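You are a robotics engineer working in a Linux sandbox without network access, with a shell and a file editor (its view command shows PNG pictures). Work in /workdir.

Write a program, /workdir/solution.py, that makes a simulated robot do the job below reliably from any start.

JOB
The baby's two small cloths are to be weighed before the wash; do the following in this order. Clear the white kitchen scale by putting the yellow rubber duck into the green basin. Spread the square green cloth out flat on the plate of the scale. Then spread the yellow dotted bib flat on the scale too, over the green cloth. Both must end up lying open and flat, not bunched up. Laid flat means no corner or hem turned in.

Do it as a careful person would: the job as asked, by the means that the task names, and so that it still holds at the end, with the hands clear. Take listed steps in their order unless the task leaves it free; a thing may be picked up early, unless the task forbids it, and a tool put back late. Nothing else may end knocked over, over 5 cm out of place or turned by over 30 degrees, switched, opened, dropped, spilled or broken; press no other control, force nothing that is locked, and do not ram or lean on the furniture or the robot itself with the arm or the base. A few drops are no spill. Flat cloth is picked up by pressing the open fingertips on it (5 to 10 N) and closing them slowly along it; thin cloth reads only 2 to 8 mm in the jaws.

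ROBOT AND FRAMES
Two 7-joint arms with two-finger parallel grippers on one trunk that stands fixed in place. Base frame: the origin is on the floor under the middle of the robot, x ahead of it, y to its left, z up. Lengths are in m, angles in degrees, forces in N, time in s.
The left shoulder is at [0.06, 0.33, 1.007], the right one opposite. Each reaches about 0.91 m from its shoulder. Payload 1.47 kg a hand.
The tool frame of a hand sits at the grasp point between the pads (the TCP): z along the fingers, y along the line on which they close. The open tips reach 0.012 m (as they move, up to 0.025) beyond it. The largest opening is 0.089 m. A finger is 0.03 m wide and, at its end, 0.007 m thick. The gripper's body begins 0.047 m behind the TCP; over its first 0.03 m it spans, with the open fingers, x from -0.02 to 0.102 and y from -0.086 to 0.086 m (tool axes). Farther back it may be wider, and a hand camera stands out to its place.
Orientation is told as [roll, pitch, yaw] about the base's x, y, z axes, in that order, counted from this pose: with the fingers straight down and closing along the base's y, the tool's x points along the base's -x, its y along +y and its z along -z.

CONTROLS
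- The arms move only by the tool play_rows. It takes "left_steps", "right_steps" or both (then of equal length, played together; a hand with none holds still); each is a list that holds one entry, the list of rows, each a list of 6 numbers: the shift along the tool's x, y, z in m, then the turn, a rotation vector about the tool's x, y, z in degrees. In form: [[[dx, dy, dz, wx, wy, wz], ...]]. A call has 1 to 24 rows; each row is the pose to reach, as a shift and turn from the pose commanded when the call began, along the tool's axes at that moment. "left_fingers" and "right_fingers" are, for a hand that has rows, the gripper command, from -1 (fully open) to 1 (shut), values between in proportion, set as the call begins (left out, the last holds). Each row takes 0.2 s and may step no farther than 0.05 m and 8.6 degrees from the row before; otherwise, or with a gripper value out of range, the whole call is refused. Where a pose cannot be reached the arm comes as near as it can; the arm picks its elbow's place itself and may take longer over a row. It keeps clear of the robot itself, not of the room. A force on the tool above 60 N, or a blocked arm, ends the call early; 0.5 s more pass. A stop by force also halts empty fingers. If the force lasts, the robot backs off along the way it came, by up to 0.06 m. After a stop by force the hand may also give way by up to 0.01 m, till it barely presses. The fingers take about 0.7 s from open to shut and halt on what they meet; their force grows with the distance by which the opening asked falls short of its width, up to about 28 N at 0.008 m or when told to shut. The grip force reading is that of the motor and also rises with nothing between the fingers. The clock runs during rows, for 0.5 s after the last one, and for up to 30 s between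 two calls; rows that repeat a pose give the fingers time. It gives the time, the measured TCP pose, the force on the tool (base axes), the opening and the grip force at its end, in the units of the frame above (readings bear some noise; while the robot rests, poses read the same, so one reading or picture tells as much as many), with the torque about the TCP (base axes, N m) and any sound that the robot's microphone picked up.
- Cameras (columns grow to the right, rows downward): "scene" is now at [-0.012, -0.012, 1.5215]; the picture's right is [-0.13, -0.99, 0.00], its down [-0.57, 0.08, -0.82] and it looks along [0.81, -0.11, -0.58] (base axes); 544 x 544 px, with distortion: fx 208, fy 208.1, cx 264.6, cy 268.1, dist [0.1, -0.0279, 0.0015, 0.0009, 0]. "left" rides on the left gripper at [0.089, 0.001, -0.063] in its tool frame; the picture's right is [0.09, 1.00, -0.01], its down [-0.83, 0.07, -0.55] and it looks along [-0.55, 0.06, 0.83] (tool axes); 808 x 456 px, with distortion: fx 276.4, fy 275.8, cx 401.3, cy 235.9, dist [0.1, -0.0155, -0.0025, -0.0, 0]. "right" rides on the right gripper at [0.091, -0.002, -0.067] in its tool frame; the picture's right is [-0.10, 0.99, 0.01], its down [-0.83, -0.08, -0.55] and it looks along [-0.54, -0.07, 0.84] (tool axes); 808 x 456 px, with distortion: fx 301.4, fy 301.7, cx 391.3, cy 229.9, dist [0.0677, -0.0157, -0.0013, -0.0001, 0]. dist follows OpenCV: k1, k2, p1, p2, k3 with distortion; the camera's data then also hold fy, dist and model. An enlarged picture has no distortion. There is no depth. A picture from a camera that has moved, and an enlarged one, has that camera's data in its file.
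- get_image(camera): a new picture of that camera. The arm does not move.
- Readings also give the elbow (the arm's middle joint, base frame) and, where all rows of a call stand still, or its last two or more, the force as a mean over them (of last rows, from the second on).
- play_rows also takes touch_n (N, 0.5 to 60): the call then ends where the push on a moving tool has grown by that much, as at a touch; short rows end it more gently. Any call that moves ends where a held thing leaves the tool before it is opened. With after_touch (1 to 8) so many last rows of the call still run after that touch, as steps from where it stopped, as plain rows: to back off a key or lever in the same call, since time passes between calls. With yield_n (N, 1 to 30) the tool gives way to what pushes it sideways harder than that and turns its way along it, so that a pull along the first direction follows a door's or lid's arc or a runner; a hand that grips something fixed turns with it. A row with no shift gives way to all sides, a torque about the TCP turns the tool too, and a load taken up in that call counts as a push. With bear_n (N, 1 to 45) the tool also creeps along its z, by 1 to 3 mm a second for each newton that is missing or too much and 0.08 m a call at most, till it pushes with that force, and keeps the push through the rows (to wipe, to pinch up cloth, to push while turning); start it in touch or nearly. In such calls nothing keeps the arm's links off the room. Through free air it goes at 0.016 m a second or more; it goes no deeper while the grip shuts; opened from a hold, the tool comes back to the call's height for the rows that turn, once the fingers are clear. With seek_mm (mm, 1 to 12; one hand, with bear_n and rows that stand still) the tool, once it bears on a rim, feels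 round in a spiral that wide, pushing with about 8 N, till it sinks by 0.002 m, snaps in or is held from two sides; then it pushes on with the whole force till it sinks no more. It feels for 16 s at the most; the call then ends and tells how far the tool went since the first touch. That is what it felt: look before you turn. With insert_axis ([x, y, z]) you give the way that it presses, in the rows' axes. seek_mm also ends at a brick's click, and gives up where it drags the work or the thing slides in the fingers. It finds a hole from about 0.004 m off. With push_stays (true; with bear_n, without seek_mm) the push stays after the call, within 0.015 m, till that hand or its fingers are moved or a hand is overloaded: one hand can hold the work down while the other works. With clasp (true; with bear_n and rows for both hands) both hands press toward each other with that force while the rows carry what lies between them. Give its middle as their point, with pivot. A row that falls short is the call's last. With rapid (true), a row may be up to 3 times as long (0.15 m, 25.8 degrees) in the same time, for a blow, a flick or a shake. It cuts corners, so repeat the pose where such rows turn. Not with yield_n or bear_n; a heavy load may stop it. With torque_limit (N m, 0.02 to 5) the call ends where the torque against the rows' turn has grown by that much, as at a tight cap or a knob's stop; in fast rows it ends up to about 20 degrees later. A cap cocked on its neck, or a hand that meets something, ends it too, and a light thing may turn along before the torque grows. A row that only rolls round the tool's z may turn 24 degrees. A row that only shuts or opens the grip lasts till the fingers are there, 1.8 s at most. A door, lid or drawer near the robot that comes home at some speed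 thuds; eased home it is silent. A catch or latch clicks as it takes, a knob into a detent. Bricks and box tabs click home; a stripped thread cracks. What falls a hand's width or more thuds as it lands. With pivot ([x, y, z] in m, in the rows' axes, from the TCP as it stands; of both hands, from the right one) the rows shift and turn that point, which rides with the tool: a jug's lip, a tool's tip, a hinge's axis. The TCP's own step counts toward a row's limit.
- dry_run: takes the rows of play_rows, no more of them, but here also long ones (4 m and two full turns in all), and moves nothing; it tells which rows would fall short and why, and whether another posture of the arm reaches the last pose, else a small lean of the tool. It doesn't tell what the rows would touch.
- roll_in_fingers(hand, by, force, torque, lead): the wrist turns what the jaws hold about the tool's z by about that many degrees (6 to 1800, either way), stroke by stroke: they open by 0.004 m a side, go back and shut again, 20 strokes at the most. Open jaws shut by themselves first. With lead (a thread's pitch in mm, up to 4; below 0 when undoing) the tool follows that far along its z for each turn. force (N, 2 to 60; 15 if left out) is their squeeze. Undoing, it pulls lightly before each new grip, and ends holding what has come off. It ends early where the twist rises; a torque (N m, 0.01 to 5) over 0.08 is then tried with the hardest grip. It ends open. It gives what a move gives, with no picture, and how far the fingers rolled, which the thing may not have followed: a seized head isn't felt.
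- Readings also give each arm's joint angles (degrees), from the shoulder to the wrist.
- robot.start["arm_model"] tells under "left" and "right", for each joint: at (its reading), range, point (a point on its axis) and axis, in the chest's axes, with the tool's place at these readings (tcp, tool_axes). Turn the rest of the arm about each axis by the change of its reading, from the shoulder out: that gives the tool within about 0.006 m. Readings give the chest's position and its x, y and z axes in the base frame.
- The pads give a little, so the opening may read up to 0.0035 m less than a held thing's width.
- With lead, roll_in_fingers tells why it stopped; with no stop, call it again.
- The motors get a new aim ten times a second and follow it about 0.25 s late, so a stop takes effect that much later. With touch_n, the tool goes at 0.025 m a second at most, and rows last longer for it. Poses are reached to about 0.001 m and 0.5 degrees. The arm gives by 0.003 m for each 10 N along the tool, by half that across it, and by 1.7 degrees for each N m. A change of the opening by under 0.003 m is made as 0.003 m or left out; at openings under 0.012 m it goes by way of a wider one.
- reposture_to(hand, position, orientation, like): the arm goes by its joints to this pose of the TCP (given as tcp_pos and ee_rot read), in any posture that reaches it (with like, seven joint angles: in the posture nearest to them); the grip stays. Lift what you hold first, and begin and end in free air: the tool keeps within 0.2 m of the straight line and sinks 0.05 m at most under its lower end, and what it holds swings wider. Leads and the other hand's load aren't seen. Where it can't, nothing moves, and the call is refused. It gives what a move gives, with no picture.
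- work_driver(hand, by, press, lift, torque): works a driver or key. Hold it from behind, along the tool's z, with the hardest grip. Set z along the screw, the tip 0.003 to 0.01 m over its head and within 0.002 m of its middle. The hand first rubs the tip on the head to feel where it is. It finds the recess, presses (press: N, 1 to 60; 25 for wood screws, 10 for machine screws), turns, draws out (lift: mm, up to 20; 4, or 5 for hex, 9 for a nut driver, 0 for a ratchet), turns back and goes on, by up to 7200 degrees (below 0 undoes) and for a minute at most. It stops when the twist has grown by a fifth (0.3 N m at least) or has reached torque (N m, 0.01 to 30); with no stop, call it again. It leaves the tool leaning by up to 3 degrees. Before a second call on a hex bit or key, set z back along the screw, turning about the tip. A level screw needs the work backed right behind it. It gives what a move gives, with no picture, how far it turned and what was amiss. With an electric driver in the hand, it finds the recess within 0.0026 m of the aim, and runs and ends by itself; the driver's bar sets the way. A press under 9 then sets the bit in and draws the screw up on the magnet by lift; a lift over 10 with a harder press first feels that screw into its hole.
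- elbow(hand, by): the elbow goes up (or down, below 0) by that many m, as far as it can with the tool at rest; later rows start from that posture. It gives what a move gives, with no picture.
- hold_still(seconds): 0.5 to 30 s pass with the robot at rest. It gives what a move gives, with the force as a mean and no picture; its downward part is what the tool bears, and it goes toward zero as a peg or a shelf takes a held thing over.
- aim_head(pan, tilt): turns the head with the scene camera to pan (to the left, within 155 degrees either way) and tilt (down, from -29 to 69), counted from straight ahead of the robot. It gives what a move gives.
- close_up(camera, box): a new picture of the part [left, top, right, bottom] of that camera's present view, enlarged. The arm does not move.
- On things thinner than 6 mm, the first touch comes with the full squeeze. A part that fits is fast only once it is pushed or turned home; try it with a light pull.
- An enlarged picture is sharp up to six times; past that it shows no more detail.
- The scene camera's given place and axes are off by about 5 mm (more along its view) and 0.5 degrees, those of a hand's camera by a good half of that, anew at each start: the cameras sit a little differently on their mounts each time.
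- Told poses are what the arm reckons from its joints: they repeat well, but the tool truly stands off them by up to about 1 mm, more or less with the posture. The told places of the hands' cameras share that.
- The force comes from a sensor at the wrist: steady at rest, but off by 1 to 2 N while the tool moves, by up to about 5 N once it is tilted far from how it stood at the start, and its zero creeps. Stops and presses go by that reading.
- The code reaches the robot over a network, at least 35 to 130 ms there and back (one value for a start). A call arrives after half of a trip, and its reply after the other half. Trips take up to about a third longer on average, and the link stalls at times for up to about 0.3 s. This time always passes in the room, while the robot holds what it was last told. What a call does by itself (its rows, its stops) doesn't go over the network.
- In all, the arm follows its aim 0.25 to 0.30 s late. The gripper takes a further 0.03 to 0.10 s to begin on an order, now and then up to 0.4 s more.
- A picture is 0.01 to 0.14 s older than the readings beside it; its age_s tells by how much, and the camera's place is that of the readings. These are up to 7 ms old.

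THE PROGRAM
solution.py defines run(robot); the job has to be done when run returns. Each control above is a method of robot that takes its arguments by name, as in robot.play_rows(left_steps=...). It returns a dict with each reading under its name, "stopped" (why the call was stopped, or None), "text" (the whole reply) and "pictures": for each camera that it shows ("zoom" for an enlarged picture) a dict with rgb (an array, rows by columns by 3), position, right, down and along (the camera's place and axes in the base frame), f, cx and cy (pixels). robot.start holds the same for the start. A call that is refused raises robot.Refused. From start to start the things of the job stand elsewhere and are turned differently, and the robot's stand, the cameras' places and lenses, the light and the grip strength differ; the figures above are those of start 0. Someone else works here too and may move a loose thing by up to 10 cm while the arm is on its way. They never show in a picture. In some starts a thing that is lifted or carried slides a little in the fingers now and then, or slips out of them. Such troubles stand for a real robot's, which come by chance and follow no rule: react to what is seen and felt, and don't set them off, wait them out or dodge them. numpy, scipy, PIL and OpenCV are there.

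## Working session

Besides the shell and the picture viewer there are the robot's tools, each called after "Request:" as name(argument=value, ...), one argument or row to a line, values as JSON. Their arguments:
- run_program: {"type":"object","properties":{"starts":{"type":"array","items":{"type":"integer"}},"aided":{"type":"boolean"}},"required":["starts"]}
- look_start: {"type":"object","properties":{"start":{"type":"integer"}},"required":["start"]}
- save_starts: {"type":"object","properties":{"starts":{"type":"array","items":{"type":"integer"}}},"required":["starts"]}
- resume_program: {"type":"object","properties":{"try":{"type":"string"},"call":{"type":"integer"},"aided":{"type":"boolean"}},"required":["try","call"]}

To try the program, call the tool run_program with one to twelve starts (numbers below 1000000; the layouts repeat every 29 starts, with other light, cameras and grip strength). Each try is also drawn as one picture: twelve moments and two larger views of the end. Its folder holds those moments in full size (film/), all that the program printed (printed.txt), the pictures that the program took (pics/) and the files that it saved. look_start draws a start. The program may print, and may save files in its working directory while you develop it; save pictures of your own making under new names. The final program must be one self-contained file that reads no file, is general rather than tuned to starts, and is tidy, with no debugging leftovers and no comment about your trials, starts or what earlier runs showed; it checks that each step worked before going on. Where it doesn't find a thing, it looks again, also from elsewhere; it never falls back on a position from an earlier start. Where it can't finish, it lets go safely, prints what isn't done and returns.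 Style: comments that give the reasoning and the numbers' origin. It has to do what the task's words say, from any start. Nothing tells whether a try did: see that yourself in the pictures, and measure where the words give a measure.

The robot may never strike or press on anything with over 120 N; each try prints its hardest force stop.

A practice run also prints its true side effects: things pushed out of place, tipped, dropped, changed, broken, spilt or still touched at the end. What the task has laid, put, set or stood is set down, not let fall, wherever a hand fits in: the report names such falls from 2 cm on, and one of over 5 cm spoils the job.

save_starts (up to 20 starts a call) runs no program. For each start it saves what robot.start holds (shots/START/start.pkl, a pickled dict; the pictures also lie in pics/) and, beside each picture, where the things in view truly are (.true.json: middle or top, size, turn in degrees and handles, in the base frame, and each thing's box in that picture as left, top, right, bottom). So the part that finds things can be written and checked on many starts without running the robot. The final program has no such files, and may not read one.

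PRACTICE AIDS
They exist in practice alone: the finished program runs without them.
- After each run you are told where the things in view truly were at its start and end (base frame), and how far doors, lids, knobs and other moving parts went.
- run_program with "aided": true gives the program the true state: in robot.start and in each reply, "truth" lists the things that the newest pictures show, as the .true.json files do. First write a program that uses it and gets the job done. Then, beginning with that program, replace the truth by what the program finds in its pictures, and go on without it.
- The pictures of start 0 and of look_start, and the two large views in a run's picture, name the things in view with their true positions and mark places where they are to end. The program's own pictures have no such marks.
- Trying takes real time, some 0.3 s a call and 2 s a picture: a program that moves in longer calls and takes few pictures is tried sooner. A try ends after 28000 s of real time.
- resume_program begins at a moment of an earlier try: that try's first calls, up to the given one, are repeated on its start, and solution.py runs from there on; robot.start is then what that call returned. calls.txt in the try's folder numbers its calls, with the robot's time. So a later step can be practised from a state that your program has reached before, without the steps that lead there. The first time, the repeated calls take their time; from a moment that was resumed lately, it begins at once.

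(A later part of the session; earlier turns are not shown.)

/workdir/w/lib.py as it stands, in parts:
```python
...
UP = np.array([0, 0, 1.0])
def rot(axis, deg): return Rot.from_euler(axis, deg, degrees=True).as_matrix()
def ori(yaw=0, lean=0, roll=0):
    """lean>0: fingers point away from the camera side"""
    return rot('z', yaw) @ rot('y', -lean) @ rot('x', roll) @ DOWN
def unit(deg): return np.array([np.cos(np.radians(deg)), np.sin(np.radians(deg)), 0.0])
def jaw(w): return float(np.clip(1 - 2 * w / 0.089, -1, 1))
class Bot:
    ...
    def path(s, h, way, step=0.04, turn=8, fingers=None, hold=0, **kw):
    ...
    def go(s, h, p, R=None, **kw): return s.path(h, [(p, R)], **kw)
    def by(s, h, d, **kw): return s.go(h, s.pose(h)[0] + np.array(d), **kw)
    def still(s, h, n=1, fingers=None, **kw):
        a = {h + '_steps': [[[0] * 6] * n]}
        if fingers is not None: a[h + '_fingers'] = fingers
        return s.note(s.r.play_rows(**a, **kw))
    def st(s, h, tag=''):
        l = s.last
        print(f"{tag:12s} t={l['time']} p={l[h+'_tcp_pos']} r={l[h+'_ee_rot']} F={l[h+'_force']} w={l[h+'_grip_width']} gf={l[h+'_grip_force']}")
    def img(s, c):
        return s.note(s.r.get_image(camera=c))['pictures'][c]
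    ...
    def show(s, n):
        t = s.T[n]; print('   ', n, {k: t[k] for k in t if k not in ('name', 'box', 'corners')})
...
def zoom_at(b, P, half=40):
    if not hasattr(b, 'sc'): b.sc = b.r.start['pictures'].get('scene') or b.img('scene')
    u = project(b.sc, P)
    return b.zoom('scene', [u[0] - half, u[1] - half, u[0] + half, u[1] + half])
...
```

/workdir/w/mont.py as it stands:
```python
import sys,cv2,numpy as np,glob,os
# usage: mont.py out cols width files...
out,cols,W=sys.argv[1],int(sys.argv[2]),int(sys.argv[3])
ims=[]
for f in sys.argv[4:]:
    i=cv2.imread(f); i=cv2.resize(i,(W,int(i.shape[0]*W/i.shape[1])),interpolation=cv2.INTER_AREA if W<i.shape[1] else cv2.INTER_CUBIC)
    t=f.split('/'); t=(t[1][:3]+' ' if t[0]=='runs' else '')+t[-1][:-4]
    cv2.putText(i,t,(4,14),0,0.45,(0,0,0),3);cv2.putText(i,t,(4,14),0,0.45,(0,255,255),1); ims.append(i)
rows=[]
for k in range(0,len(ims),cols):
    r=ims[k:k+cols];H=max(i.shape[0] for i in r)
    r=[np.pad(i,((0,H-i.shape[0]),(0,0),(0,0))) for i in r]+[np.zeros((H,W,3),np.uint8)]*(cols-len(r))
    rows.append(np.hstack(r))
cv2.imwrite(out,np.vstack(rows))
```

Request:
resume_program(
  try="003_start3",
  call=19,
  aided=true,
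)

```text
start 3: the program ran to its end; ended at 69 s after 33 calls; force stops 0; side effects: none; picture: runs/004_start3/film.png
truly, at the start (base frame, m): rubber duck middle [0.504, -0.004, 0.801], turned -74.0 degrees; drip basin middle [0.502, -0.23, 0.796], turned 11.0 degrees; wiping cloth middle [0.684, 0.01, 0.753], its own corners [[0.618, 0.075, 0.753], [0.621, -0.052, 0.753], [0.747, -0.053, 0.755], [0.744, 0.073, 0.753]], 100% lying open; kitchen scale pan top [0.504, -0.004, 0.767], turned -74.0 degrees; baby bib middle [0.671, 0.167, 0.753], its own corners [[0.605, 0.21, 0.753], [0.621, 0.112, 0.753], [0.74, 0.125, 0.753], [0.724, 0.222, 0.753]], 100% lying open; kitchen scale tare button middle [0.426, -0.08, 0.768], slid to -0.0 (shut 0.0, open 0.002); kitchen scale middle [0.488, -0.008, 0.758], turned -74.0 degrees
truly, at the end (base frame, m): rubber duck middle [0.504, -0.235, 0.789], turned -73.0 degrees; drip basin middle [0.502, -0.23, 0.796], turned 11.0 degrees; wiping cloth middle [0.504, -0.005, 0.775], its own corners [[0.437, -0.014, 0.769], [0.456, -0.046, 0.769], [0.563, 0.003, 0.769], [0.55, 0.025, 0.77]], 64% lying open; kitchen scale pan top [0.504, -0.004, 0.767], turned -74.0 degrees; baby bib middle [0.671, 0.167, 0.753], its own corners [[0.605, 0.21, 0.753], [0.621, 0.112, 0.753], [0.74, 0.125, 0.753], [0.724, 0.222, 0.753]], 100% lying open; kitchen scale middle [0.488, -0.008, 0.758], turned -74.0 degrees; kitchen scale tare button middle [0.426, -0.08, 0.768], slid to -0.0 (shut 0.0, open 0.002); baby clothes washer timer middle [0.693, -0.284, 0.787], turned to 0.0 degrees (shut 0.0, open 270.0); heated roller middle [0.701, 0.274, 0.778], turned -84.0 degrees; roller heater switch middle [0.767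, 0.216, 0.779], turned to -0.0 degrees (shut 0.0, open 18.0); heated roller middle [0.807, 0.215, 0.829], turned -84.0 degrees; heated roller middle [0.695, 0.338, 0.778], turned -84.0 degrees; heated roller middle [0.8, 0.284, 0.829], turned -84.0 degrees; top right drawer unit drawer middle [0.618, -0.24, 0.54], slid to 0.0 (shut 0.0, open 0.457); baby clothes washer middle [0.839, -0.269, 0.869], turned -84.0 degrees; baby clothes washer lid middle [0.836, -0.269, 0.99], turned to -0.0 degrees (shut 0.0, open 100.0)
truly, parts that move: kitchen scale tare button slides from 0 (shut) to 2 (open) mm: -0 at the start, -0 to -0 on the way, -0 at the end; baby clothes washer timer turns from 0 (shut) to 270 (open) degrees: 0 at the start, 0 to 0 on the way, 0 at the end; roller heater switch turns from 0 (shut) to 18 (open) degrees: -0 at the start, -0 to -0 on the way, -0 at the end; baby clothes washer lid turns from 0 (shut) to 100 (open) degrees: -0 at the start, -0 to -0 on the way, -0 at the end; top right drawer unit drawer slides from 0 (shut) to 457 (open) mm: 0 at the start, 0 to 0 on the way, 0 at the end; second right drawer unit drawer slides from 0 (shut) to 457 (open) mm: 0 at the start, 0 to 0 on the way, 0 at the end
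0.755], [0.738, 0.065, 0.753]], 'lies_open': 0.78}
lift         t=51.4 p=[0.6841, 0.0104, 0.8023] r=[-0.2, 0.3, 0.0] F=[-0.5, 0.4, -0.5] w=0.0064 gf=4.1
    wiping cloth {'centre': [0.683, 0.009, 0.766], 'top_z': 0.79, 'own_corners': [[0.621, 0.055, 0.753], [0.631, -0.04, 0.753], [0.736, -0.04, 0.753], [0.735, 0.06, 0.753]], 'lies_open': 0.68}
lift         t=53.0 p=[0.6839, 0.0099, 0.8327] r=[-0.2, 0.3, 0.0] F=[-0.3, 0.3, -0.3] w=0.0064 gf=4.2
    wiping cloth {'centre': [0.684, 0.011, 0.787], 'top_z': 0.82, 'own_corners': [[0.624, 0.035, 0.757], [0.63, -0.012, 0.756], [0.746, 0.003, 0.76], [0.731, 0.037, 0.754]], 'lies_open': 0.26}
lift         t=54.5 p=[0.6833, 0.0092, 0.8624] r=[-0.2, 0.3, 0.0] F=[-0.3, 0.2, -0.5] w=0.0064 gf=4.5
    wiping cloth {'centre': [0.683, 0.01, 0.816], 'top_z': 0.85, 'own_corners': [[0.622, 0.034, 0.788], [0.629, -0.011, 0.785], [0.746, -0.001, 0.79], [0.731, 0.037, 0.784]], 'lies_open': 0.26}
    wiping cloth {'centre': [0.503, -0.001, 0.82], 'top_z': 0.854, 'own_corners': [[0.439, 0.007, 0.791], [0.456, -0.034, 0.788], [0.567, 0.008, 0.794], [0.542, 0.037, 0.788]], 'lies_open': 0.25}
    wiping cloth {'centre': [0.504, -0.002, 0.795], 'top_z': 0.825, 'own_corners': [[0.437, 0.005, 0.769], [0.459, -0.042, 0.769], [0.566, 0.008, 0.769], [0.542, 0.038, 0.769]], 'lies_open': 0.33}
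    wiping cloth {'centre': [0.504, -0.004, 0.782], 'top_z': 0.806, 'own_corners': [[0.436, -0.009, 0.769], [0.455, -0.042, 0.769], [0.566, 0.009, 0.769], [0.553, 0.024, 0.769]], 'lies_open': 0.43}
    wiping cloth {'centre': [0.504, -0.004, 0.776], 'top_z': 0.792, 'own_corners': [[0.436, -0.011, 0.769], [0.455, -0.042, 0.769], [0.566, 0.01, 0.769], [0.553, 0.023, 0.77]], 'lies_open': 0.46}
  stopped: stopped in row 3 (left hand): the force on the tool changed by as much as was asked; the commanded pose now lies on the row's line, as far along as the tool got
touch        t=63.7 p=[0.505, -0.0049, 0.7987] r=[0.1, -0.1, 16.2] F=[0.5, 0.2, 1.3] w=0.006 gf=3.4
w0.015       t=65.1 p=[0.5045, -0.0049, 0.7984] r=[0.1, -0.1, 16.2] F=[0.3, -0.1, 1.9] w=0.0152 gf=0.0
w0.03        t=66.4 p=[0.5047, -0.0047, 0.7978] r=[-0.3, 0.1, 16.2] F=[0.0, 0.4, 3.2] w=0.0299 gf=0.1
w0.045       t=67.6 p=[0.5045, -0.0049, 0.7968] r=[-0.3, 0.1, 16.2] F=[-0.3, 0.5, 3.0] w=0.0449 gf=0.1
    wiping cloth {'centre': [0.504, -0.005, 0.775], 'top_z': 0.787, 'own_corners': [[0.437, -0.014, 0.769], [0.456, -0.046, 0.769], [0.563, 0.003, 0.769], [0.55, 0.025, 0.77]], 'lies_open': 0.64}
```

```bash
cd /workdir; head -12 runs/004_start3/printed.txt | cut -c1-200; python3 w/mont.py w/o.png 3 600 $(ls runs/004_start3/pics/*_{right,left}.png | sort| grep -v 000_)
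```

```text
above        t=30.8 p=[0.684, 0.0088, 0.793] r=[-0.1, -0.1, -0.1] F=[-0.1, 0.2, 0.3] w=0.0396 gf=0.0
  stopped: stopped in row 7 (left hand): the force on the tool changed by as much as was asked; the commanded pose now lies on the row's line, as far along as the tool got
touch        t=32.8 p=[0.6841, 0.0098, 0.7784] r=[-0.1, -0.2, -0.1] F=[-0.2, 0.1, 1.4] w=0.0396 gf=0.0
bear         t=34.3 p=[0.6842, 0.0096, 0.7774] r=[-0.1, -0.1, -0.1] F=[-1.2, 0.7, 6.3] w=0.0396 gf=0.2
w0.032       t=35.5 p=[0.685, 0.0088, 0.778] r=[-0.2, -0.1, 0.0] F=[-0.7, 0.7, 6.9] w=0.0283 gf=1.1
w0.024       t=36.8 p=[0.685, 0.0092, 0.7782] r=[-0.3, -0.3, 0.0] F=[-1.6, 1.0, 7.6] w=0.0216 gf=0.7
w0.016       t=42.6 p=[0.6848, 0.009, 0.7782] r=[-0.3, -0.2, 0.0] F=[0.0, 0.3, 7.0] w=0.0145 gf=0.2
w0.008       t=43.9 p=[0.6855, 0.0093, 0.7779] r=[-0.3, -0.1, 0.0] F=[0.2, 0.3, 6.8] w=0.0064 gf=4.4
w0           t=49.8 p=[0.6855, 0.0093, 0.7779] r=[-0.3, -0.1, 0.0] F=[0.1, 0.5, 7.0] w=0.0064 gf=4.1
    wiping cloth {'centre': [0.685, 0.009, 0.755], 'top_z': 0.77, 'own_corners': [[0.628, 0.068, 0.753], [0.634, -0.048, 0.753], [0.734, -0.049, 0.755], [0.738, 0.065, 0.753]], 'lies_open': 0.78}
lift         t=51.4 p=[0.6841, 0.0104, 0.8023] r=[-0.2, 0.3, 0.0] F=[-0.5, 0.4, -0.5] w=0.0064 gf=4.1
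    wiping cloth {'centre': [0.683, 0.009, 0.766], 'top_z': 0.79, 'own_corners': [[0.621, 0.055, 0.753], [0.631, -0.04, 0.753], [0.736, -0.04, 0.753], [0.735, 0.06, 0.753]], 'lies_open': 0.68}
```

View /workdir/w/o.png

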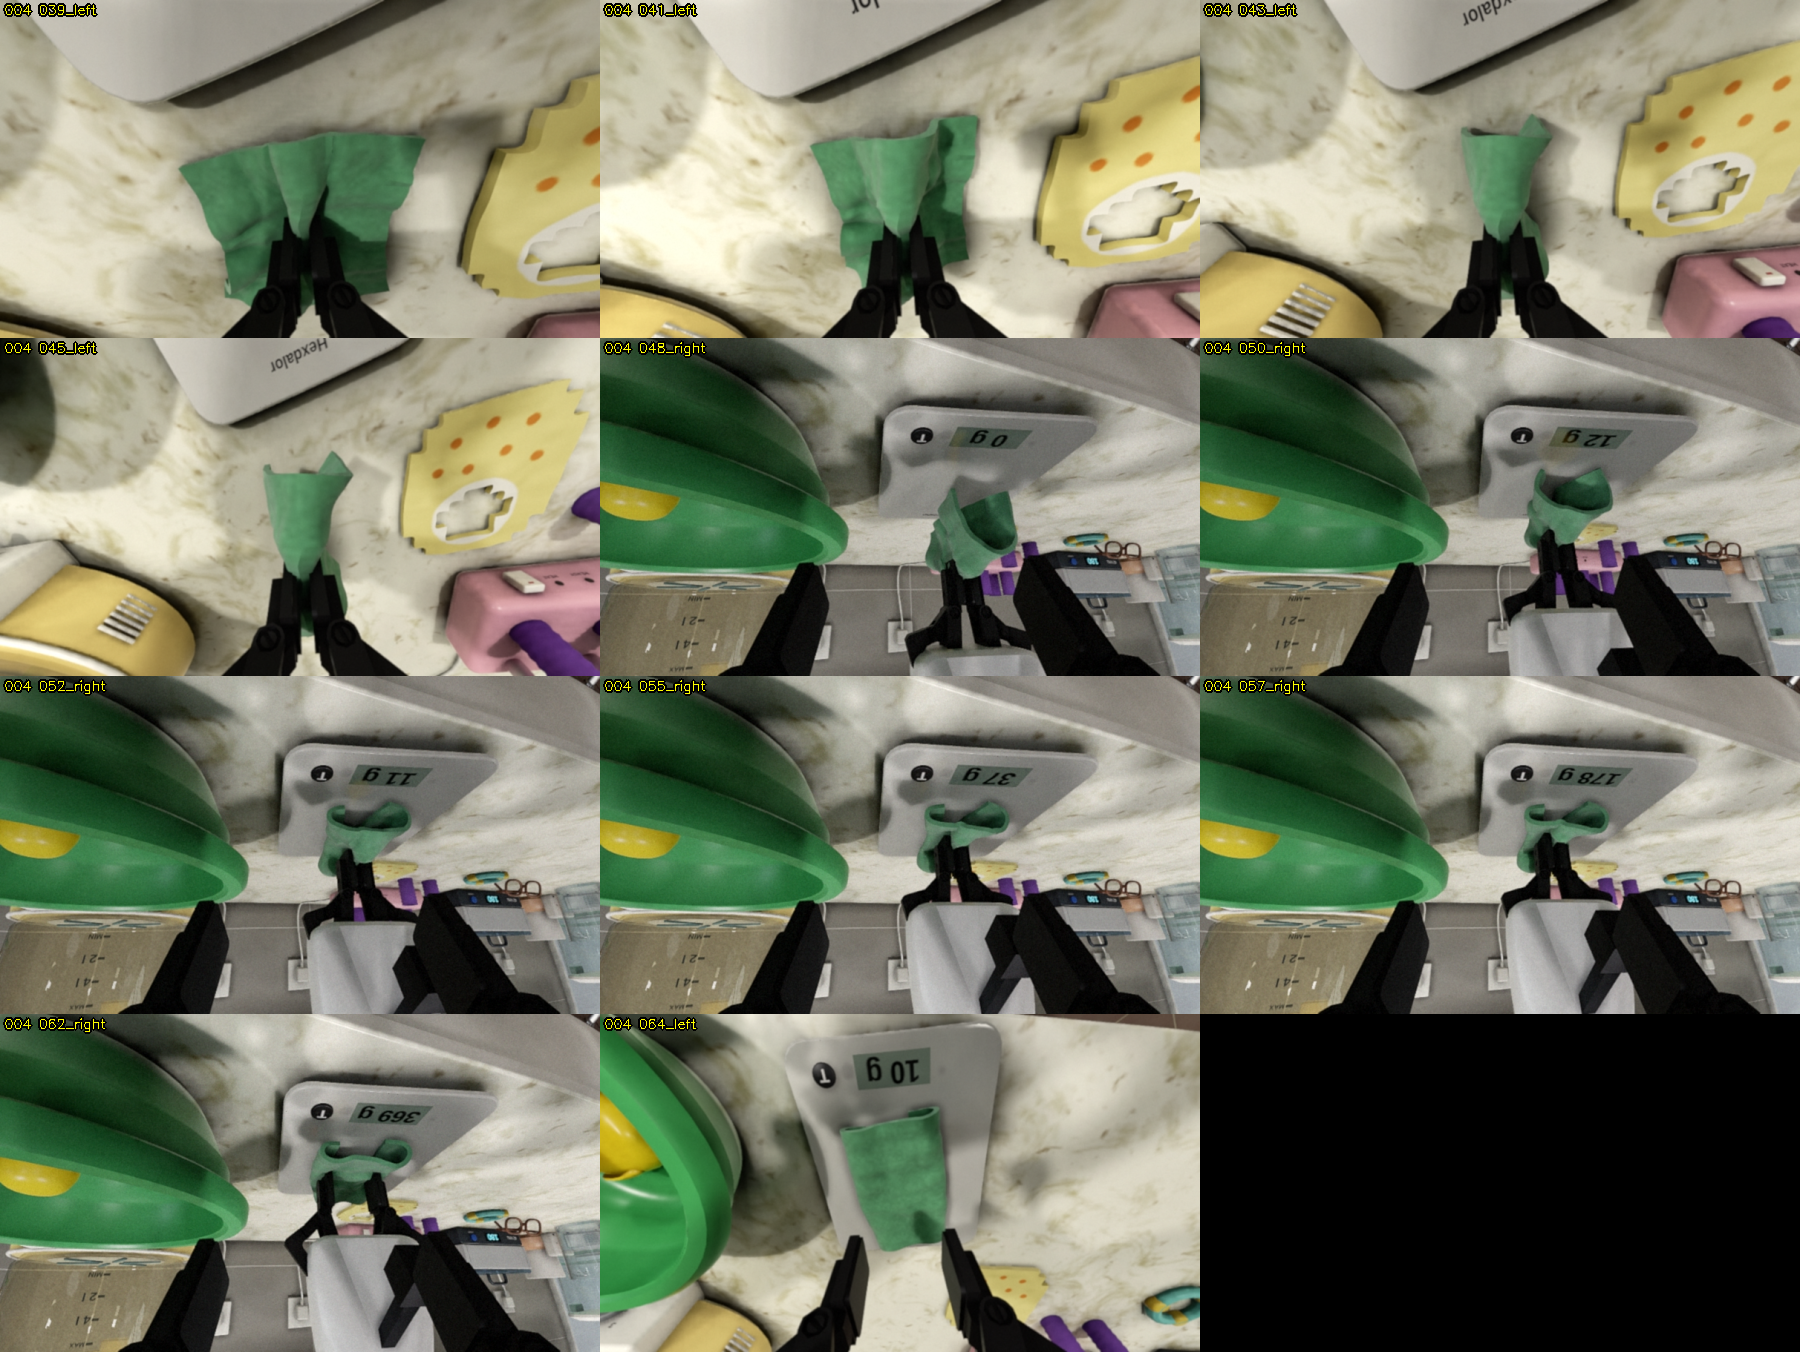

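```bash
cd /workdir; python3 - <<'E'
import pickle
d={s:pickle.load(open(f'shots/{s}/start.pkl','rb'))['left_tcp_pos'] for s in range(20)}
open('w/lib.py','a').write(f'''
STARTS={d}
def which(robot):
    p=np.array(robot.start['left_tcp_pos']); return min(STARTS,key=lambda s:np.linalg.norm(p-STARTS[s]))
def duck_aided(b):
    T=b.T; d = T['rubber duck']; ba = T['drip basin']; h='right'
    c = np.array(d['centre']); R = ori(d['yaw']); p = c - 0.005 * unit(d['yaw'])
    b.go('left', [0.45, 0.40, 1.05], ori(60),step=0.048)
    b.go(h, p + 0.11 * UP, R,step=0.048); b.img(h)
    d = T['rubber duck'];c = np.array(d['centre']); R = ori(d['yaw']); p = c - 0.005 * unit(d['yaw'])
    q=p.copy(); q[2] = d['foot_top_z'][0] + 0.028
    b.path(h, [(p+0.08*UP,R),(q,R)], step=0.03)
    b.still(h, 1, 1); b.st(h, 'grip')
    ba = T['drip basin'];e = np.array(ba['centre']); e[2]=ba['foot_top_z'][0]
    b.path(h, [(q+0.11*UP,R),(e+0.155*UP,R),(e+0.045*UP,R)])
    b.go(h, e+0.02*UP, R, step=0.005, touch_n=3)
    b.still(h, 1, -1); b.path(h, [(e+0.2*UP,R),([0.40, -0.35, 1.0],ori(-60))],step=0.048)
''')
E
cat > w/e3.py <<'E'
V={3:dict(w=0.026,out=-0.008,lean=0,roll=0),1:dict(w=0.030,out=0.004,lean=0,roll=0),
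   2:dict(w=0.026,out=-0.008,lean=15,roll=0),7:dict(w=0.028,out=0.004,lean=40,roll=7)}
def near_edge(t):
    c=np.array(t['own_corners']); m=(c+np.roll(c,-1,0))/2; k=int(np.argmin(m[:,0]))
    e=c[(k+1)%4]-c[k]; n=np.array([e[1],-e[0],0]); n/=np.linalg.norm(n)
    if n[0]>0: n=-n
    return m[k],np.degrees(np.arctan2(-n[1],-n[0])),np.linalg.norm(m[k]-m[(k+2)%4])
def tool(a,v): return rot('z',a)@rot('y',-v['roll'])@ori(90,-v['lean'])
def tcp(tip,R,v): return tip-R@np.array([-0.013 if v['lean'] else 0,0,0.024])
def lay(b,n,v,h='left'):
    T=b.T; pan=T['kitchen scale pan']; z0=pan['top'][2]-0.017
    for k in range(2):
        m,a,L=near_edge(T[n]); R=tool(a,v)
        g=m+unit(a)*(v['w']/2-v['out']); g[2]=z0
        b.go(h,tcp(g+(0.08,0.014)[k]*UP,R,v),R,fingers=jaw(v['w']),step=0.045)
        if k==0: b.img(h)
    b.go(h,tcp(g-0.01*UP,R,v),R,step=0.003,touch_n=3); b.st(h,'touch')
    b.still(h,2,bear_n=7); b.st(h,'bear')
    b.still(h,1,jaw(0.015)); b.st(h,'half')
    b.still(h,1,1); b.st(h,'shut'); b.img(h); b.show(n)
    Lh=L-(v['w']-v['out'])
    top=g+unit(a)*0.06+(Lh+0.04)*UP
    b.path(h,[(tcp(g+0.04*UP,R,v),R),(tcp(top,R,v),R)],step=0.02); b.st(h,'up'); b.img(h); b.show(n)
    pan=T['kitchen scale pan']
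    a2=pan['yaw']+90; R2=tool(a2,v); u=unit(a2); P=np.array(pan['top'])+(0.005*UP if n=='baby bib' else 0)
    hem=P+u*L/2; end=hem-u*(Lh+0.003)
    b.go(h,tcp(hem+u*0.015+(Lh+0.02)*UP,R2,v),R2,step=0.02); zoom_at(b,P+0.05*UP); b.show(n)
    b.path(h,[(tcp(x,R2,v),R2) for x in (hem-u*0.025+(Lh-0.015)*UP,end+u*0.012+0.04*UP)],step=0.012); b.img(h); zoom_at(b,P); b.show(n)
    b.go(h,tcp(end+0.014*UP,R2,v),R2,step=0.01)
    b.go(h,tcp(end-0.005*UP,R2,v),R2,step=0.003,touch_n=1.5); b.st(h,'touch'); b.img(h); b.show(n)
    d=(v['w']-0.006)/2
    b.by(h,-u*d,fingers=jaw(v['w']),step=0.02); b.st(h,'open'); b.img(h)
    b.by(h,0.08*UP,step=0.02); b.img(h); b.show(n)
    print('   err',np.array(T[n]['centre'])-pan['top'])
def run(robot):
    b = Bot(robot); v=V[which(robot)]; print(v)
    duck_aided(b)
    lay(b,'wiping cloth',v); lay(b,'baby bib',v)
    print('.'*1500)
E
cat w/lib.py w/e3.py > solution.py
```

```text
(no output)
```

Request:
run_program(
  starts=[3,1,2,7],
  aided=true,
)

```text
start 3: the program ran to its end; ended at 69 s after 53 calls; force stops 0; side effects: none; picture: runs/005_start3/film.png
truly, at the start (base frame, m): rubber duck middle [0.504, -0.004, 0.801], turned -74.0 degrees; drip basin middle [0.502, -0.23, 0.796], turned 11.0 degrees; wiping cloth middle [0.684, 0.01, 0.753], its own corners [[0.618, 0.075, 0.753], [0.621, -0.052, 0.753], [0.747, -0.053, 0.755], [0.744, 0.073, 0.753]], 100% lying open; kitchen scale pan top [0.504, -0.004, 0.767], turned -74.0 degrees; baby bib middle [0.671, 0.167, 0.753], its own corners [[0.605, 0.21, 0.753], [0.621, 0.112, 0.753], [0.74, 0.125, 0.753], [0.724, 0.222, 0.753]], 100% lying open; kitchen scale tare button middle [0.426, -0.08, 0.768], slid to -0.0 (shut 0.0, open 0.002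); kitchen scale middle [0.488, -0.008, 0.758], turned -74.0 degrees
truly, at the end (base frame, m): rubber duck middle [0.504, -0.235, 0.789], turned -73.0 degrees; drip basin middle [0.502, -0.23, 0.796], turned 11.0 degrees; wiping cloth middle [0.503, -0.009, 0.77], its own corners [[0.425, 0.041, 0.769], [0.455, -0.083, 0.77], [0.578, -0.059, 0.771], [0.549, 0.065, 0.77]], 100% lying open; kitchen scale pan top [0.504, -0.004, 0.767], turned -74.0 degrees; baby bib middle [0.503, -0.011, 0.779], its own corners [[0.449, 0.03, 0.782], [0.456, -0.056, 0.774], [0.569, -0.05, 0.775], [0.547, 0.044, 0.775]], 87% lying open; kitchen scale middle [0.488, -0.008, 0.758], turned -74.0 degrees; kitchen scale tare button middle [0.426, -0.08, 0.768], slid to -0.0 (shut 0.0, open 0.002); baby clothes washer timer middle [0.693, -0.284, 0.787], turned to 0.0 degrees (shut 0.0, open 270.0); heated roller middle [0.701, 0.274, 0.778], turned -84.0 degrees; roller heater switch middle [0.767, 0.216, 0.779], turned to -0.0 degrees (shut 0.0, open 18.0); heated roller middle [0.807, 0.215, 0.829], turned -84.0 degrees; heated roller middle [0.695, 0.338, 0.778], turned -84.0 degrees; top right drawer unit drawer middle [0.618, -0.24, 0.54], slid to 0.0 (shut 0.0, open 0.457); baby clothes washer lid middle [0.836, -0.269, 0.99], turned to -0.0 degrees (shut 0.0, open 100.0)
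truly, parts that move: kitchen scale tare button slides from 0 (shut) to 2 (open) mm: -0 at the start, -0 to -0 on the way, -0 at the end; ultrasonic cleaner start button slides from 0 (shut) to 4 (open) mm: -0 at the start, -0 to -0 on the way, -0 at the end; ultrasonic cleaner lid turns from 0 (shut) to 100 (open) degrees: -0 at the start, -0 to -0 on the way, -0 at the end; baby clothes washer timer turns from 0 (shut) to 270 (open) degrees: 0 at the start, 0 to 0 on the way, 0 at the end; roller heater switch turns from 0 (shut) to 18 (open) degrees: -0 at the start, -0 to -0 on the way, -0 at the end; top right drawer unit drawer slides from 0 (shut) to 457 (open) mm: 0 at the start, 0 to 0 on the way, 0 at the end; second right drawer unit drawer slides from 0 (shut) to 457 (open) mm: 0 at the start, 0 to 0 on the way, 0 at the end; baby clothes washer lid turns from 0 (shut) to 100 (open) degrees: -0 at the start, -0 to -0 on the way, -0 at the end
pen': 0.24}
    baby bib {'centre': [0.513, -0.008, 0.792], 'top_z': 0.818, 'own_corners': [[0.469, 0.037, 0.804], [0.476, -0.052, 0.795], [0.572, -0.048, 0.775], [0.551, 0.046, 0.775]], 'lies_open': 0.75}
  stopped: stopped in row 5 (left hand): the force on the tool changed by as much as was asked; the commanded pose now lies on the row's line, as far along as the tool got
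touch        t=65.3 p=[0.4759, -0.0124, 0.8038] r=[0.1, 0.2, 106.0] F=[-0.5, -0.3, 0.7] w=0.0071 gf=14.6
    baby bib {'centre': [0.507, -0.01, 0.777], 'top_z': 0.8, 'own_corners': [[0.461, 0.034, 0.783], [0.456, -0.052, 0.776], [0.57, -0.049, 0.775], [0.551, 0.045, 0.775]], 'lies_open': 0.83}
open         t=66.8 p=[0.4673, -0.0152, 0.8042] r=[0.5, 0.0, 106.0] F=[-0.3, 0.2, -0.2] w=0.0265 gf=0.0
    baby bib {'centre': [0.503, -0.011, 0.779], 'top_z': 0.798, 'own_corners': [[0.449, 0.03, 0.782], [0.456, -0.056, 0.774], [0.569, -0.05, 0.775], [0.547, 0.044, 0.775]], 'lies_open': 0.87}
   err [-0.001 -0.007  0.012]
............................................................................................................................................................................................................................................................................................................................................................................................................................................................................................................................................................................................................................................................................................................................................................................................................................................................................................................................................................................................................................................................................................................................................................................................................................................................................................................................................................................................................................................................................................................................................................

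start 1: the program ran to its end; ended at 72 s after 53 calls; force stops 0; side effects: none; picture: runs/005_start1/film.png
truly, at the start (base frame, m): rubber duck middle [0.532, 0.129, 0.82], turned -96.0 degrees; drip basin middle [0.587, -0.12, 0.815], turned 115.0 degrees; wiping cloth middle [0.729, 0.133, 0.77], its own corners [[0.663, 0.202, 0.77], [0.663, 0.071, 0.77], [0.792, 0.067, 0.772], [0.793, 0.197, 0.77]], 100% lying open; kitchen scale pan top [0.532, 0.129, 0.784], turned -96.0 degrees; baby bib middle [0.72, 0.295, 0.77], its own corners [[0.654, 0.342, 0.77], [0.667, 0.241, 0.77], [0.79, 0.251, 0.77], [0.777, 0.351, 0.77]], 100% lying open; kitchen scale tare button middle [0.428, 0.087, 0.785], slid to -0.0 (shut 0.0, open 0.002); kitchen scale middle [0.515, 0.131, 0.776], turned -96.0 degrees
truly, at the end (base frame, m): rubber duck middle [0.587, -0.124, 0.807], turned -95.0 degrees; drip basin middle [0.587, -0.12, 0.815], turned 115.0 degrees; wiping cloth middle [0.528, 0.125, 0.787], its own corners [[0.473, 0.203, 0.787], [0.453, 0.074, 0.788], [0.58, 0.049, 0.79], [0.6, 0.178, 0.788]], 100% lying open; kitchen scale pan top [0.532, 0.129, 0.784], turned -96.0 degrees; baby bib middle [0.527, 0.123, 0.795], its own corners [[0.482, 0.182, 0.8], [0.462, 0.094, 0.792], [0.578, 0.06, 0.793], [0.594, 0.159, 0.793]], 97% lying open; kitchen scale middle [0.515, 0.131, 0.776], turned -96.0 degrees; kitchen scale tare button middle [0.428, 0.087, 0.785], slid to -0.0 (shut 0.0, open 0.002); heated roller middle [0.726, 0.397, 0.796], turned -97.0 degrees; roller heater switch middle [0.82, 0.343, 0.797], turned to -0.0 degrees (shut 0.0, open 18.0); heated roller middle [0.862, 0.341, 0.848], turned -86.0 degrees
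truly, parts that move: kitchen scale tare button slides from 0 (shut) to 2 (open) mm: -0 at the start, -0 to -0 on the way, -0 at the end; roller heater switch turns from 0 (shut) to 18 (open) degrees: -0 at the start, -0 to -0 on the way, -0 at the end; top right drawer unit drawer slides from 0 (shut) to 470 (open) mm: 0 at the start, 0 to 0 on the way, 0 at the end; baby clothes washer lid turns from 0 (shut) to 100 (open) degrees: -0 at the start, -0 to -0 on the way, -0 at the end; second right drawer unit drawer slides from 0 (shut) to 470 (open) mm: 0 at the start, 0 to 0 on the way, 0 at the end; third right drawer unit drawer slides from 0 (shut) to 470 (open) mm: 0 at the start, 0 to 0 on the way, 0 at the end; ultrasonic cleaner lid turns from 0 (shut) to 100 (open) degrees: -0 at the start, -0 to -0 on the way, -0 at the end
.16, 0.806]], 'lies_open': 0.21}
    baby bib {'centre': [0.536, 0.122, 0.808], 'top_z': 0.836, 'own_corners': [[0.504, 0.18, 0.83], [0.479, 0.094, 0.824], [0.58, 0.06, 0.793], [0.597, 0.159, 0.793]], 'lies_open': 0.81}
  stopped: stopped in row 6 (left hand): the force on the tool changed by as much as was asked; the commanded pose now lies on the row's line, as far along as the tool got
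touch        t=68.8 p=[0.4941, 0.1328, 0.8174] r=[0.2, 0.1, 84.1] F=[0.1, -0.2, 1.1] w=0.0072 gf=16.0
    baby bib {'centre': [0.531, 0.123, 0.794], 'top_z': 0.812, 'own_corners': [[0.492, 0.18, 0.801], [0.468, 0.095, 0.795], [0.58, 0.061, 0.793], [0.596, 0.159, 0.793]], 'lies_open': 0.91}
open         t=70.2 p=[0.4813, 0.134, 0.8171] r=[0.2, 0.1, 84.0] F=[0.0, -0.1, 0.7] w=0.03 gf=0.4
    baby bib {'centre': [0.527, 0.123, 0.795], 'top_z': 0.808, 'own_corners': [[0.482, 0.182, 0.8], [0.462, 0.094, 0.792], [0.578, 0.06, 0.793], [0.594, 0.159, 0.793]], 'lies_open': 0.97}
   err [-0.005 -0.006  0.011]
............................................................................................................................................................................................................................................................................................................................................................................................................................................................................................................................................................................................................................................................................................................................................................................................................................................................................................................................................................................................................................................................................................................................................................................................................................................................................................................................................................................................................................................................................................................................................................

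start 2: the program ran to its end; ended at 72 s after 53 calls; force stops 0; side effects: none; picture: runs/005_start2/film.png
truly, at the start (base frame, m): rubber duck middle [0.508, 0.058, 0.802], turned -80.0 degrees; drip basin middle [0.459, -0.171, 0.797], turned -112.0 degrees; wiping cloth middle [0.688, 0.05, 0.753], its own corners [[0.632, 0.126, 0.753], [0.615, -0.002, 0.753], [0.741, -0.023, 0.755], [0.759, 0.104, 0.753]], 100% lying open; kitchen scale pan top [0.508, 0.058, 0.767], turned -80.0 degrees; baby bib middle [0.7, 0.21, 0.753], its own corners [[0.641, 0.263, 0.753], [0.641, 0.163, 0.753], [0.762, 0.157, 0.753], [0.762, 0.257, 0.753]], 100% lying open; kitchen scale tare button middle [0.42, -0.009, 0.768], slid to -0.0 (shut 0.0, open 0.002); baby clothes washer timer middle [0.65, -0.245, 0.788], turned to 0.0 degrees (shut 0.0, open 270.0); baby clothes washer lid middle [0.796, -0.254, 0.994], turned to -0.0 degrees (shut 0.0, open 100.0); kitchen scale middle [0.491, 0.055, 0.759], turned -80.0 degrees
truly, at the end (base frame, m): rubber duck middle [0.457, -0.152, 0.789], turned -86.0 degrees; drip basin middle [0.459, -0.171, 0.797], turned -112.0 degrees; wiping cloth middle [0.502, 0.055, 0.77], its own corners [[0.424, 0.107, 0.77], [0.451, -0.019, 0.77], [0.578, 0.004, 0.771], [0.551, 0.129, 0.77]], 100% lying open; kitchen scale pan top [0.508, 0.058, 0.767], turned -80.0 degrees; baby bib middle [0.513, 0.053, 0.775], its own corners [[0.448, 0.098, 0.775], [0.46, 0.001, 0.775], [0.579, 0.009, 0.775], [0.568, 0.106, 0.774]], 100% lying open; kitchen scale middle [0.491, 0.055, 0.759], turned -80.0 degrees; kitchen scale tare button middle [0.42, -0.009, 0.768], slid to -0.0 (shut 0.0, open 0.002); baby clothes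 washer timer middle [0.65, -0.245, 0.788], turned to 0.0 degrees (shut 0.0, open 270.0); heated roller middle [0.695, 0.313, 0.778], turned -109.0 degrees; baby clothes washer lid middle [0.796, -0.254, 0.994], turned to -0.0 degrees (shut 0.0, open 100.0); top right drawer unit drawer middle [0.582, -0.19, 0.537], slid to 0.0 (shut 0.0, open 0.464); baby clothes washer middle [0.799, -0.254, 0.87], turned -93.0 degrees; heated roller middle [0.751, 0.378, 0.778], turned -93.0 degrees
truly, parts that move: kitchen scale tare button slides from 0 (shut) to 2 (open) mm: -0 at the start, -0 to -0 on the way, -0 at the end; baby clothes washer timer turns from 0 (shut) to 270 (open) degrees: 0 at the start, 0 to 0 on the way, 0 at the end; baby clothes washer lid turns from 0 (shut) to 100 (open) degrees: -0 at the start, -0 to -0 on the way, -0 at the end; roller heater switch turns from 0 (shut) to 18 (open) degrees: -0 at the start, -0 to -0 on the way, -0 at the end; top right drawer unit drawer slides from 0 (shut) to 464 (open) mm: 0 at the start, 0 to 0 on the way, 0 at the end; second right drawer unit drawer slides from 0 (shut) to 464 (open) mm: 0 at the start, 0 to 0 on the way, 0 at the end
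81]], 'lies_open': 0.31}
    baby bib {'centre': [0.525, 0.055, 0.79], 'top_z': 0.818, 'own_corners': [[0.465, 0.097, 0.803], [0.476, 0.008, 0.805], [0.587, 0.011, 0.774], [0.574, 0.107, 0.772]], 'lies_open': 0.91}
  stopped: stopped in row 7 (left hand): the force on the tool changed by as much as was asked; the commanded pose now lies on the row's line, as far along as the tool got
touch        t=69.0 p=[0.4802, 0.0464, 0.8009] r=[0.0, 15.3, 100.0] F=[0.2, 0.3, 1.0] w=0.004 gf=3.8
    baby bib {'centre': [0.517, 0.053, 0.775], 'top_z': 0.781, 'own_corners': [[0.453, 0.095, 0.775], [0.463, 0.005, 0.775], [0.582, 0.009, 0.775], [0.57, 0.106, 0.774]], 'lies_open': 0.99}
open         t=70.5 p=[0.4706, 0.0451, 0.8007] r=[-0.2, 14.8, 99.9] F=[0.5, 0.1, 1.6] w=0.0257 gf=0.0
    baby bib {'centre': [0.513, 0.053, 0.775], 'top_z': 0.778, 'own_corners': [[0.448, 0.098, 0.775], [0.46, 0.001, 0.775], [0.579, 0.009, 0.775], [0.568, 0.106, 0.774]], 'lies_open': 1.0}
   err [ 0.005 -0.005  0.008]
.........................................................................................................................................................................................................................................................................................................................................................................................................................................................................................................................................................................................................................................................................................................................................................................................................................................................................................................................................................................................................................................................................................................................................................................................................................................................................................................................................................................................................................................................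...................................................................................................

start 7: the program ran to its end; ended at 80 s after 53 calls; force stops 0; side effects: none; picture: runs/005_start7/film.png
truly, at the start (base frame, m): rubber duck middle [0.534, 0.054, 0.82], turned -91.0 degrees; drip basin middle [0.528, -0.176, 0.814], turned -83.0 degrees; wiping cloth middle [0.707, 0.081, 0.77], its own corners [[0.642, 0.151, 0.77], [0.639, 0.021, 0.77], [0.769, 0.014, 0.772], [0.772, 0.144, 0.77]], 100% lying open; kitchen scale pan top [0.534, 0.054, 0.784], turned -91.0 degrees; baby bib middle [0.702, 0.243, 0.77], its own corners [[0.636, 0.29, 0.77], [0.647, 0.19, 0.77], [0.77, 0.197, 0.77], [0.759, 0.297, 0.77]], 100% lying open; kitchen scale tare button middle [0.435, 0.004, 0.785], slid to -0.0 (shut 0.0, open 0.002); kitchen scale middle [0.517, 0.054, 0.776], turned -91.0 degrees; baby clothes washer timer middle [0.702, -0.22, 0.805], turned to 0.0 degrees (shut 0.0, open 270.0)
truly, at the end (base frame, m): rubber duck middle [0.528, -0.182, 0.807], turned -91.0 degrees; drip basin middle [0.528, -0.176, 0.814], turned -83.0 degrees; wiping cloth middle [0.523, 0.052, 0.787], its own corners [[0.464, 0.127, 0.787], [0.451, -0.003, 0.788], [0.579, -0.02, 0.787], [0.593, 0.109, 0.787]], 100% lying open; baby bib middle [0.535, 0.044, 0.793], its own corners [[0.483, 0.105, 0.792], [0.47, 0.007, 0.793], [0.59, -0.017, 0.791], [0.603, 0.082, 0.79]], 100% lying open; kitchen scale middle [0.516, 0.054, 0.776], turned -91.0 degrees; kitchen scale tare button middle [0.434, 0.004, 0.785], slid to -0.0 (shut 0.0, open 0.002); baby clothes washer timer middle [0.702, -0.22, 0.805], turned to 0.0 degrees (shut 0.0, open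 270.0); heated roller middle [0.843, 0.285, 0.848], turned -87.0 degrees; top right drawer unit drawer middle [0.627, -0.171, 0.552], slid to 0.0 (shut 0.0, open 0.469)
truly, parts that move: kitchen scale tare button slides from 0 (shut) to 2 (open) mm: -0 at the start, -0 to -0 on the way, -0 at the end; baby clothes washer timer turns from 0 (shut) to 270 (open) degrees: 0 at the start, 0 to 0 on the way, 0 at the end; ultrasonic cleaner start button slides from 0 (shut) to 4 (open) mm: -0 at the start, -0 to -0 on the way, -0 at the end; roller heater switch turns from 0 (shut) to 18 (open) degrees: -0 at the start, -0 to -0 on the way, -0 at the end; baby clothes washer lid turns from 0 (shut) to 100 (open) degrees: -0 at the start, -0 to -0 on the way, -0 at the end; top right drawer unit drawer slides from 0 (shut) to 469 (open) mm: 0 at the start, 0 to 0 on the way, 0 at the end; second right drawer unit drawer slides from 0 (shut) to 469 (open) mm: 0 at the start, 0 to 0 on the way, 0 at the end
], 'lies_open': 0.31}
    baby bib {'centre': [0.547, 0.044, 0.804], 'top_z': 0.829, 'own_corners': [[0.494, 0.096, 0.804], [0.484, 0.012, 0.818], [0.598, -0.017, 0.791], [0.612, 0.081, 0.789]], 'lies_open': 0.97}
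  stopped: stopped in row 6 (left hand): the force on the tool changed by as much as was asked; the commanded pose now lies on the row's line, as far along as the tool got
touch        t=76.7 p=[0.4894, 0.0598, 0.8197] r=[-9.1, 39.6, 83.3] F=[0.0, 0.3, 1.4] w=0.0036 gf=5.8
    baby bib {'centre': [0.539, 0.044, 0.793], 'top_z': 0.795, 'own_corners': [[0.486, 0.101, 0.792], [0.473, 0.011, 0.795], [0.592, -0.017, 0.792], [0.606, 0.081, 0.791]], 'lies_open': 1.0}
open         t=78.2 p=[0.478, 0.0595, 0.8188] r=[-9.1, 39.6, 83.3] F=[-0.4, 0.3, 0.6] w=0.0275 gf=0.1
    baby bib {'centre': [0.535, 0.044, 0.793], 'top_z': 0.795, 'own_corners': [[0.483, 0.105, 0.792], [0.47, 0.007, 0.793], [0.59, -0.017, 0.791], [0.603, 0.082, 0.79]], 'lies_open': 1.0}
   err [ 0.002 -0.009  0.009]
............................................................................................................................................................................................................................................................................................................................................................................................................................................................................................................................................................................................................................................................................................................................................................................................................................................................................................................................................................................................................................................................................................................................................................................................................................................................................................................................................................................................................................................................................................................................................................
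```

```bash
cd /workdir; for s in 1 2 7; do grep -E "^(touch|bear|half|shut|up)" runs/005_start$s/printed.txt | cut -c1-130; done; python3 - <<'E'
import glob,cv2,numpy as np
rows=[]
for s in (3,1,2,7):
    fs=[f for f in sorted(glob.glob(f'runs/005_start{s}/pics/*_left.png')) if '000_' not in f]
    for part in (fs[1:7],fs[8:14]):
        rows.append(np.hstack([cv2.resize(cv2.imread(f)[60:456,170:640],(310,260),interpolation=cv2.INTER_AREA) for f in part]))
cv2.imwrite('w/o.png',np.vstack(rows))
E
```

```text
touch        t=26.6 p=[0.6751, 0.1363, 0.7957] r=[-0.1, 0.0, 90.1] F=[-0.3, -0.1, 1.6] w=0.03 gf=0.0
bear         t=27.5 p=[0.675, 0.1363, 0.7945] r=[-0.3, 0.0, 90.1] F=[-0.4, 0.0, 4.7] w=0.03 gf=0.1
half         t=28.7 p=[0.676, 0.1365, 0.7952] r=[-0.2, 0.0, 90.1] F=[1.0, 0.1, 4.7] w=0.0151 gf=0.9
shut         t=34.3 p=[0.6756, 0.1365, 0.795] r=[-0.3, 0.1, 90.1] F=[0.0, 0.0, 4.7] w=0.0072 gf=6.5
up           t=36.5 p=[0.7329, 0.1354, 0.931] r=[0.2, 0.0, 89.6] F=[-0.2, -0.9, 0.7] w=0.0072 gf=6.7
touch        t=45.9 p=[0.4905, 0.1323, 0.813] r=[0.0, 0.0, 84.1] F=[-0.2, 0.0, 1.8] w=0.0072 gf=6.7
touch        t=53.7 p=[0.6722, 0.2929, 0.7961] r=[0.0, -0.3, 97.1] F=[-0.6, 0.0, 1.8] w=0.0305 gf=0.0
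bear         t=54.7 p=[0.6724, 0.2929, 0.7954] r=[-0.2, -0.3, 97.1] F=[-0.4, -0.1, 5.0] w=0.03 gf=0.0
half         t=55.8 p=[0.6724, 0.2931, 0.7957] r=[-0.5, 0.2, 97.2] F=[-0.1, 0.2, 4.8] w=0.0137 gf=1.4
shut         t=56.8 p=[0.6732, 0.2932, 0.7955] r=[-0.4, 0.2, 97.3] F=[-1.0, 0.0, 6.0] w=0.0072 gf=15.6
up           t=59.9 p=[0.7304, 0.3001, 0.9234] r=[0.2, -0.1, 97.3] F=[-0.1, 0.0, 0.0] w=0.0067 gf=16.0
touch        t=68.8 p=[0.4941, 0.1328, 0.8174] r=[0.2, 0.1, 84.1] F=[0.1, -0.2, 1.1] w=0.0072 gf=16.0
touch        t=22.5 p=[0.6444, 0.0521, 0.7808] r=[0.0, 15.1, 82.3] F=[0.3, 0.4, 1.5] w=0.0261 gf=0.0
bear         t=23.7 p=[0.6442, 0.0522, 0.7801] r=[0.0, 15.0, 82.3] F=[-0.7, 1.0, 5.5] w=0.0261 gf=0.6
half         t=29.3 p=[0.6442, 0.0519, 0.7803] r=[-0.3, 15.0, 82.3] F=[0.5, 0.2, 4.4] w=0.0149 gf=0.2
shut         t=30.9 p=[0.6444, 0.0517, 0.78] r=[-0.1, 15.0, 82.4] F=[-0.4, 0.6, 4.6] w=0.0033 gf=27.5
up           t=33.4 p=[0.7016, 0.0451, 0.908] r=[0.1, 15.0, 82.4] F=[0.2, 0.1, -0.3] w=0.0033 gf=27.7
touch        t=41.6 p=[0.477, 0.0456, 0.7984] r=[0.2, 14.9, 100.0] F=[0.2, 0.2, 1.1] w=0.0033 gf=27.9
touch        t=49.7 p=[0.6625, 0.206, 0.7807] r=[0.1, 14.7, 89.9] F=[0.4, 0.0, 1.5] w=0.0261 gf=0.1
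bear         t=50.8 p=[0.6625, 0.206, 0.7802] r=[0.0, 14.7, 89.9] F=[0.0, 0.2, 4.9] w=0.0261 gf=0.1
half         t=52.0 p=[0.6624, 0.2059, 0.7803] r=[0.2, 15.1, 90.0] F=[0.1, 0.2, 5.1] w=0.0135 gf=1.0
shut         t=57.6 p=[0.6627, 0.2056, 0.78] r=[0.0, 15.0, 90.0] F=[-0.4, 0.5, 5.2] w=0.0043 gf=4.6
up           t=60.0 p=[0.7214, 0.2062, 0.9] r=[0.2, 15.1, 90.0] F=[0.0, 0.0, -0.1] w=0.004 gf=3.6
touch        t=69.0 p=[0.4802, 0.0464, 0.8009] r=[0.0, 15.3, 100.0] F=[0.2, 0.3, 1.0] w=0.004 gf=3.8
touch        t=24.1 p=[0.648, 0.0916, 0.8032] r=[-8.8, 39.6, 83.1] F=[-0.2, 0.5, 0.4] w=0.0275 gf=0.1
bear         t=25.1 p=[0.6482, 0.0887, 0.7988] r=[-8.9, 39.6, 83.0] F=[1.2, 0.4, 0.5] w=0.0275 gf=0.1
half         t=30.7 p=[0.6479, 0.0885, 0.7992] r=[-8.8, 39.6, 83.0] F=[-0.4, 0.5, 0.2] w=0.0144 gf=0.1
shut         t=32.1 p=[0.6479, 0.0888, 0.7999] r=[-8.9, 39.6, 83.0] F=[-0.1, 0.2, 0.4] w=0.0029 gf=28.0
up           t=34.6 p=[0.7069, 0.0901, 0.9391] r=[-8.8, 39.6, 83.0] F=[0.0, 0.3, -0.2] w=0.0029 gf=28.0
touch        t=42.9 p=[0.4861, 0.0591, 0.8165] r=[-9.0, 39.6, 83.4] F=[0.1, 0.2, 1.2] w=0.0029 gf=28.1
touch        t=50.6 p=[0.6477, 0.2458, 0.8008] r=[-9.5, 39.7, 90.4] F=[0.0, 0.4, 1.4] w=0.0275 gf=0.1
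bear         t=51.6 p=[0.6483, 0.2446, 0.8004] r=[-9.6, 39.7, 90.4] F=[-0.8, 1.3, 5.3] w=0.0275 gf=0.2
half         t=57.2 p=[0.6482, 0.244, 0.7998] r=[-9.3, 39.8, 90.5] F=[-1.3, 0.5, 4.7] w=0.0148 gf=0.3
shut         t=62.8 p=[0.648, 0.2443, 0.7993] r=[-9.4, 39.8, 90.4] F=[-1.0, 0.3, 3.4] w=0.0036 gf=5.7
up           t=65.9 p=[0.707, 0.2516, 0.9309] r=[-8.7, 39.7, 90.9] F=[-0.3, 0.3, -0.2] w=0.0036 gf=6.1
touch        t=76.7 p=[0.4894, 0.0598, 0.8197] r=[-9.1, 39.6, 83.3] F=[0.0, 0.3, 1.4] w=0.0036 gf=5.8
```

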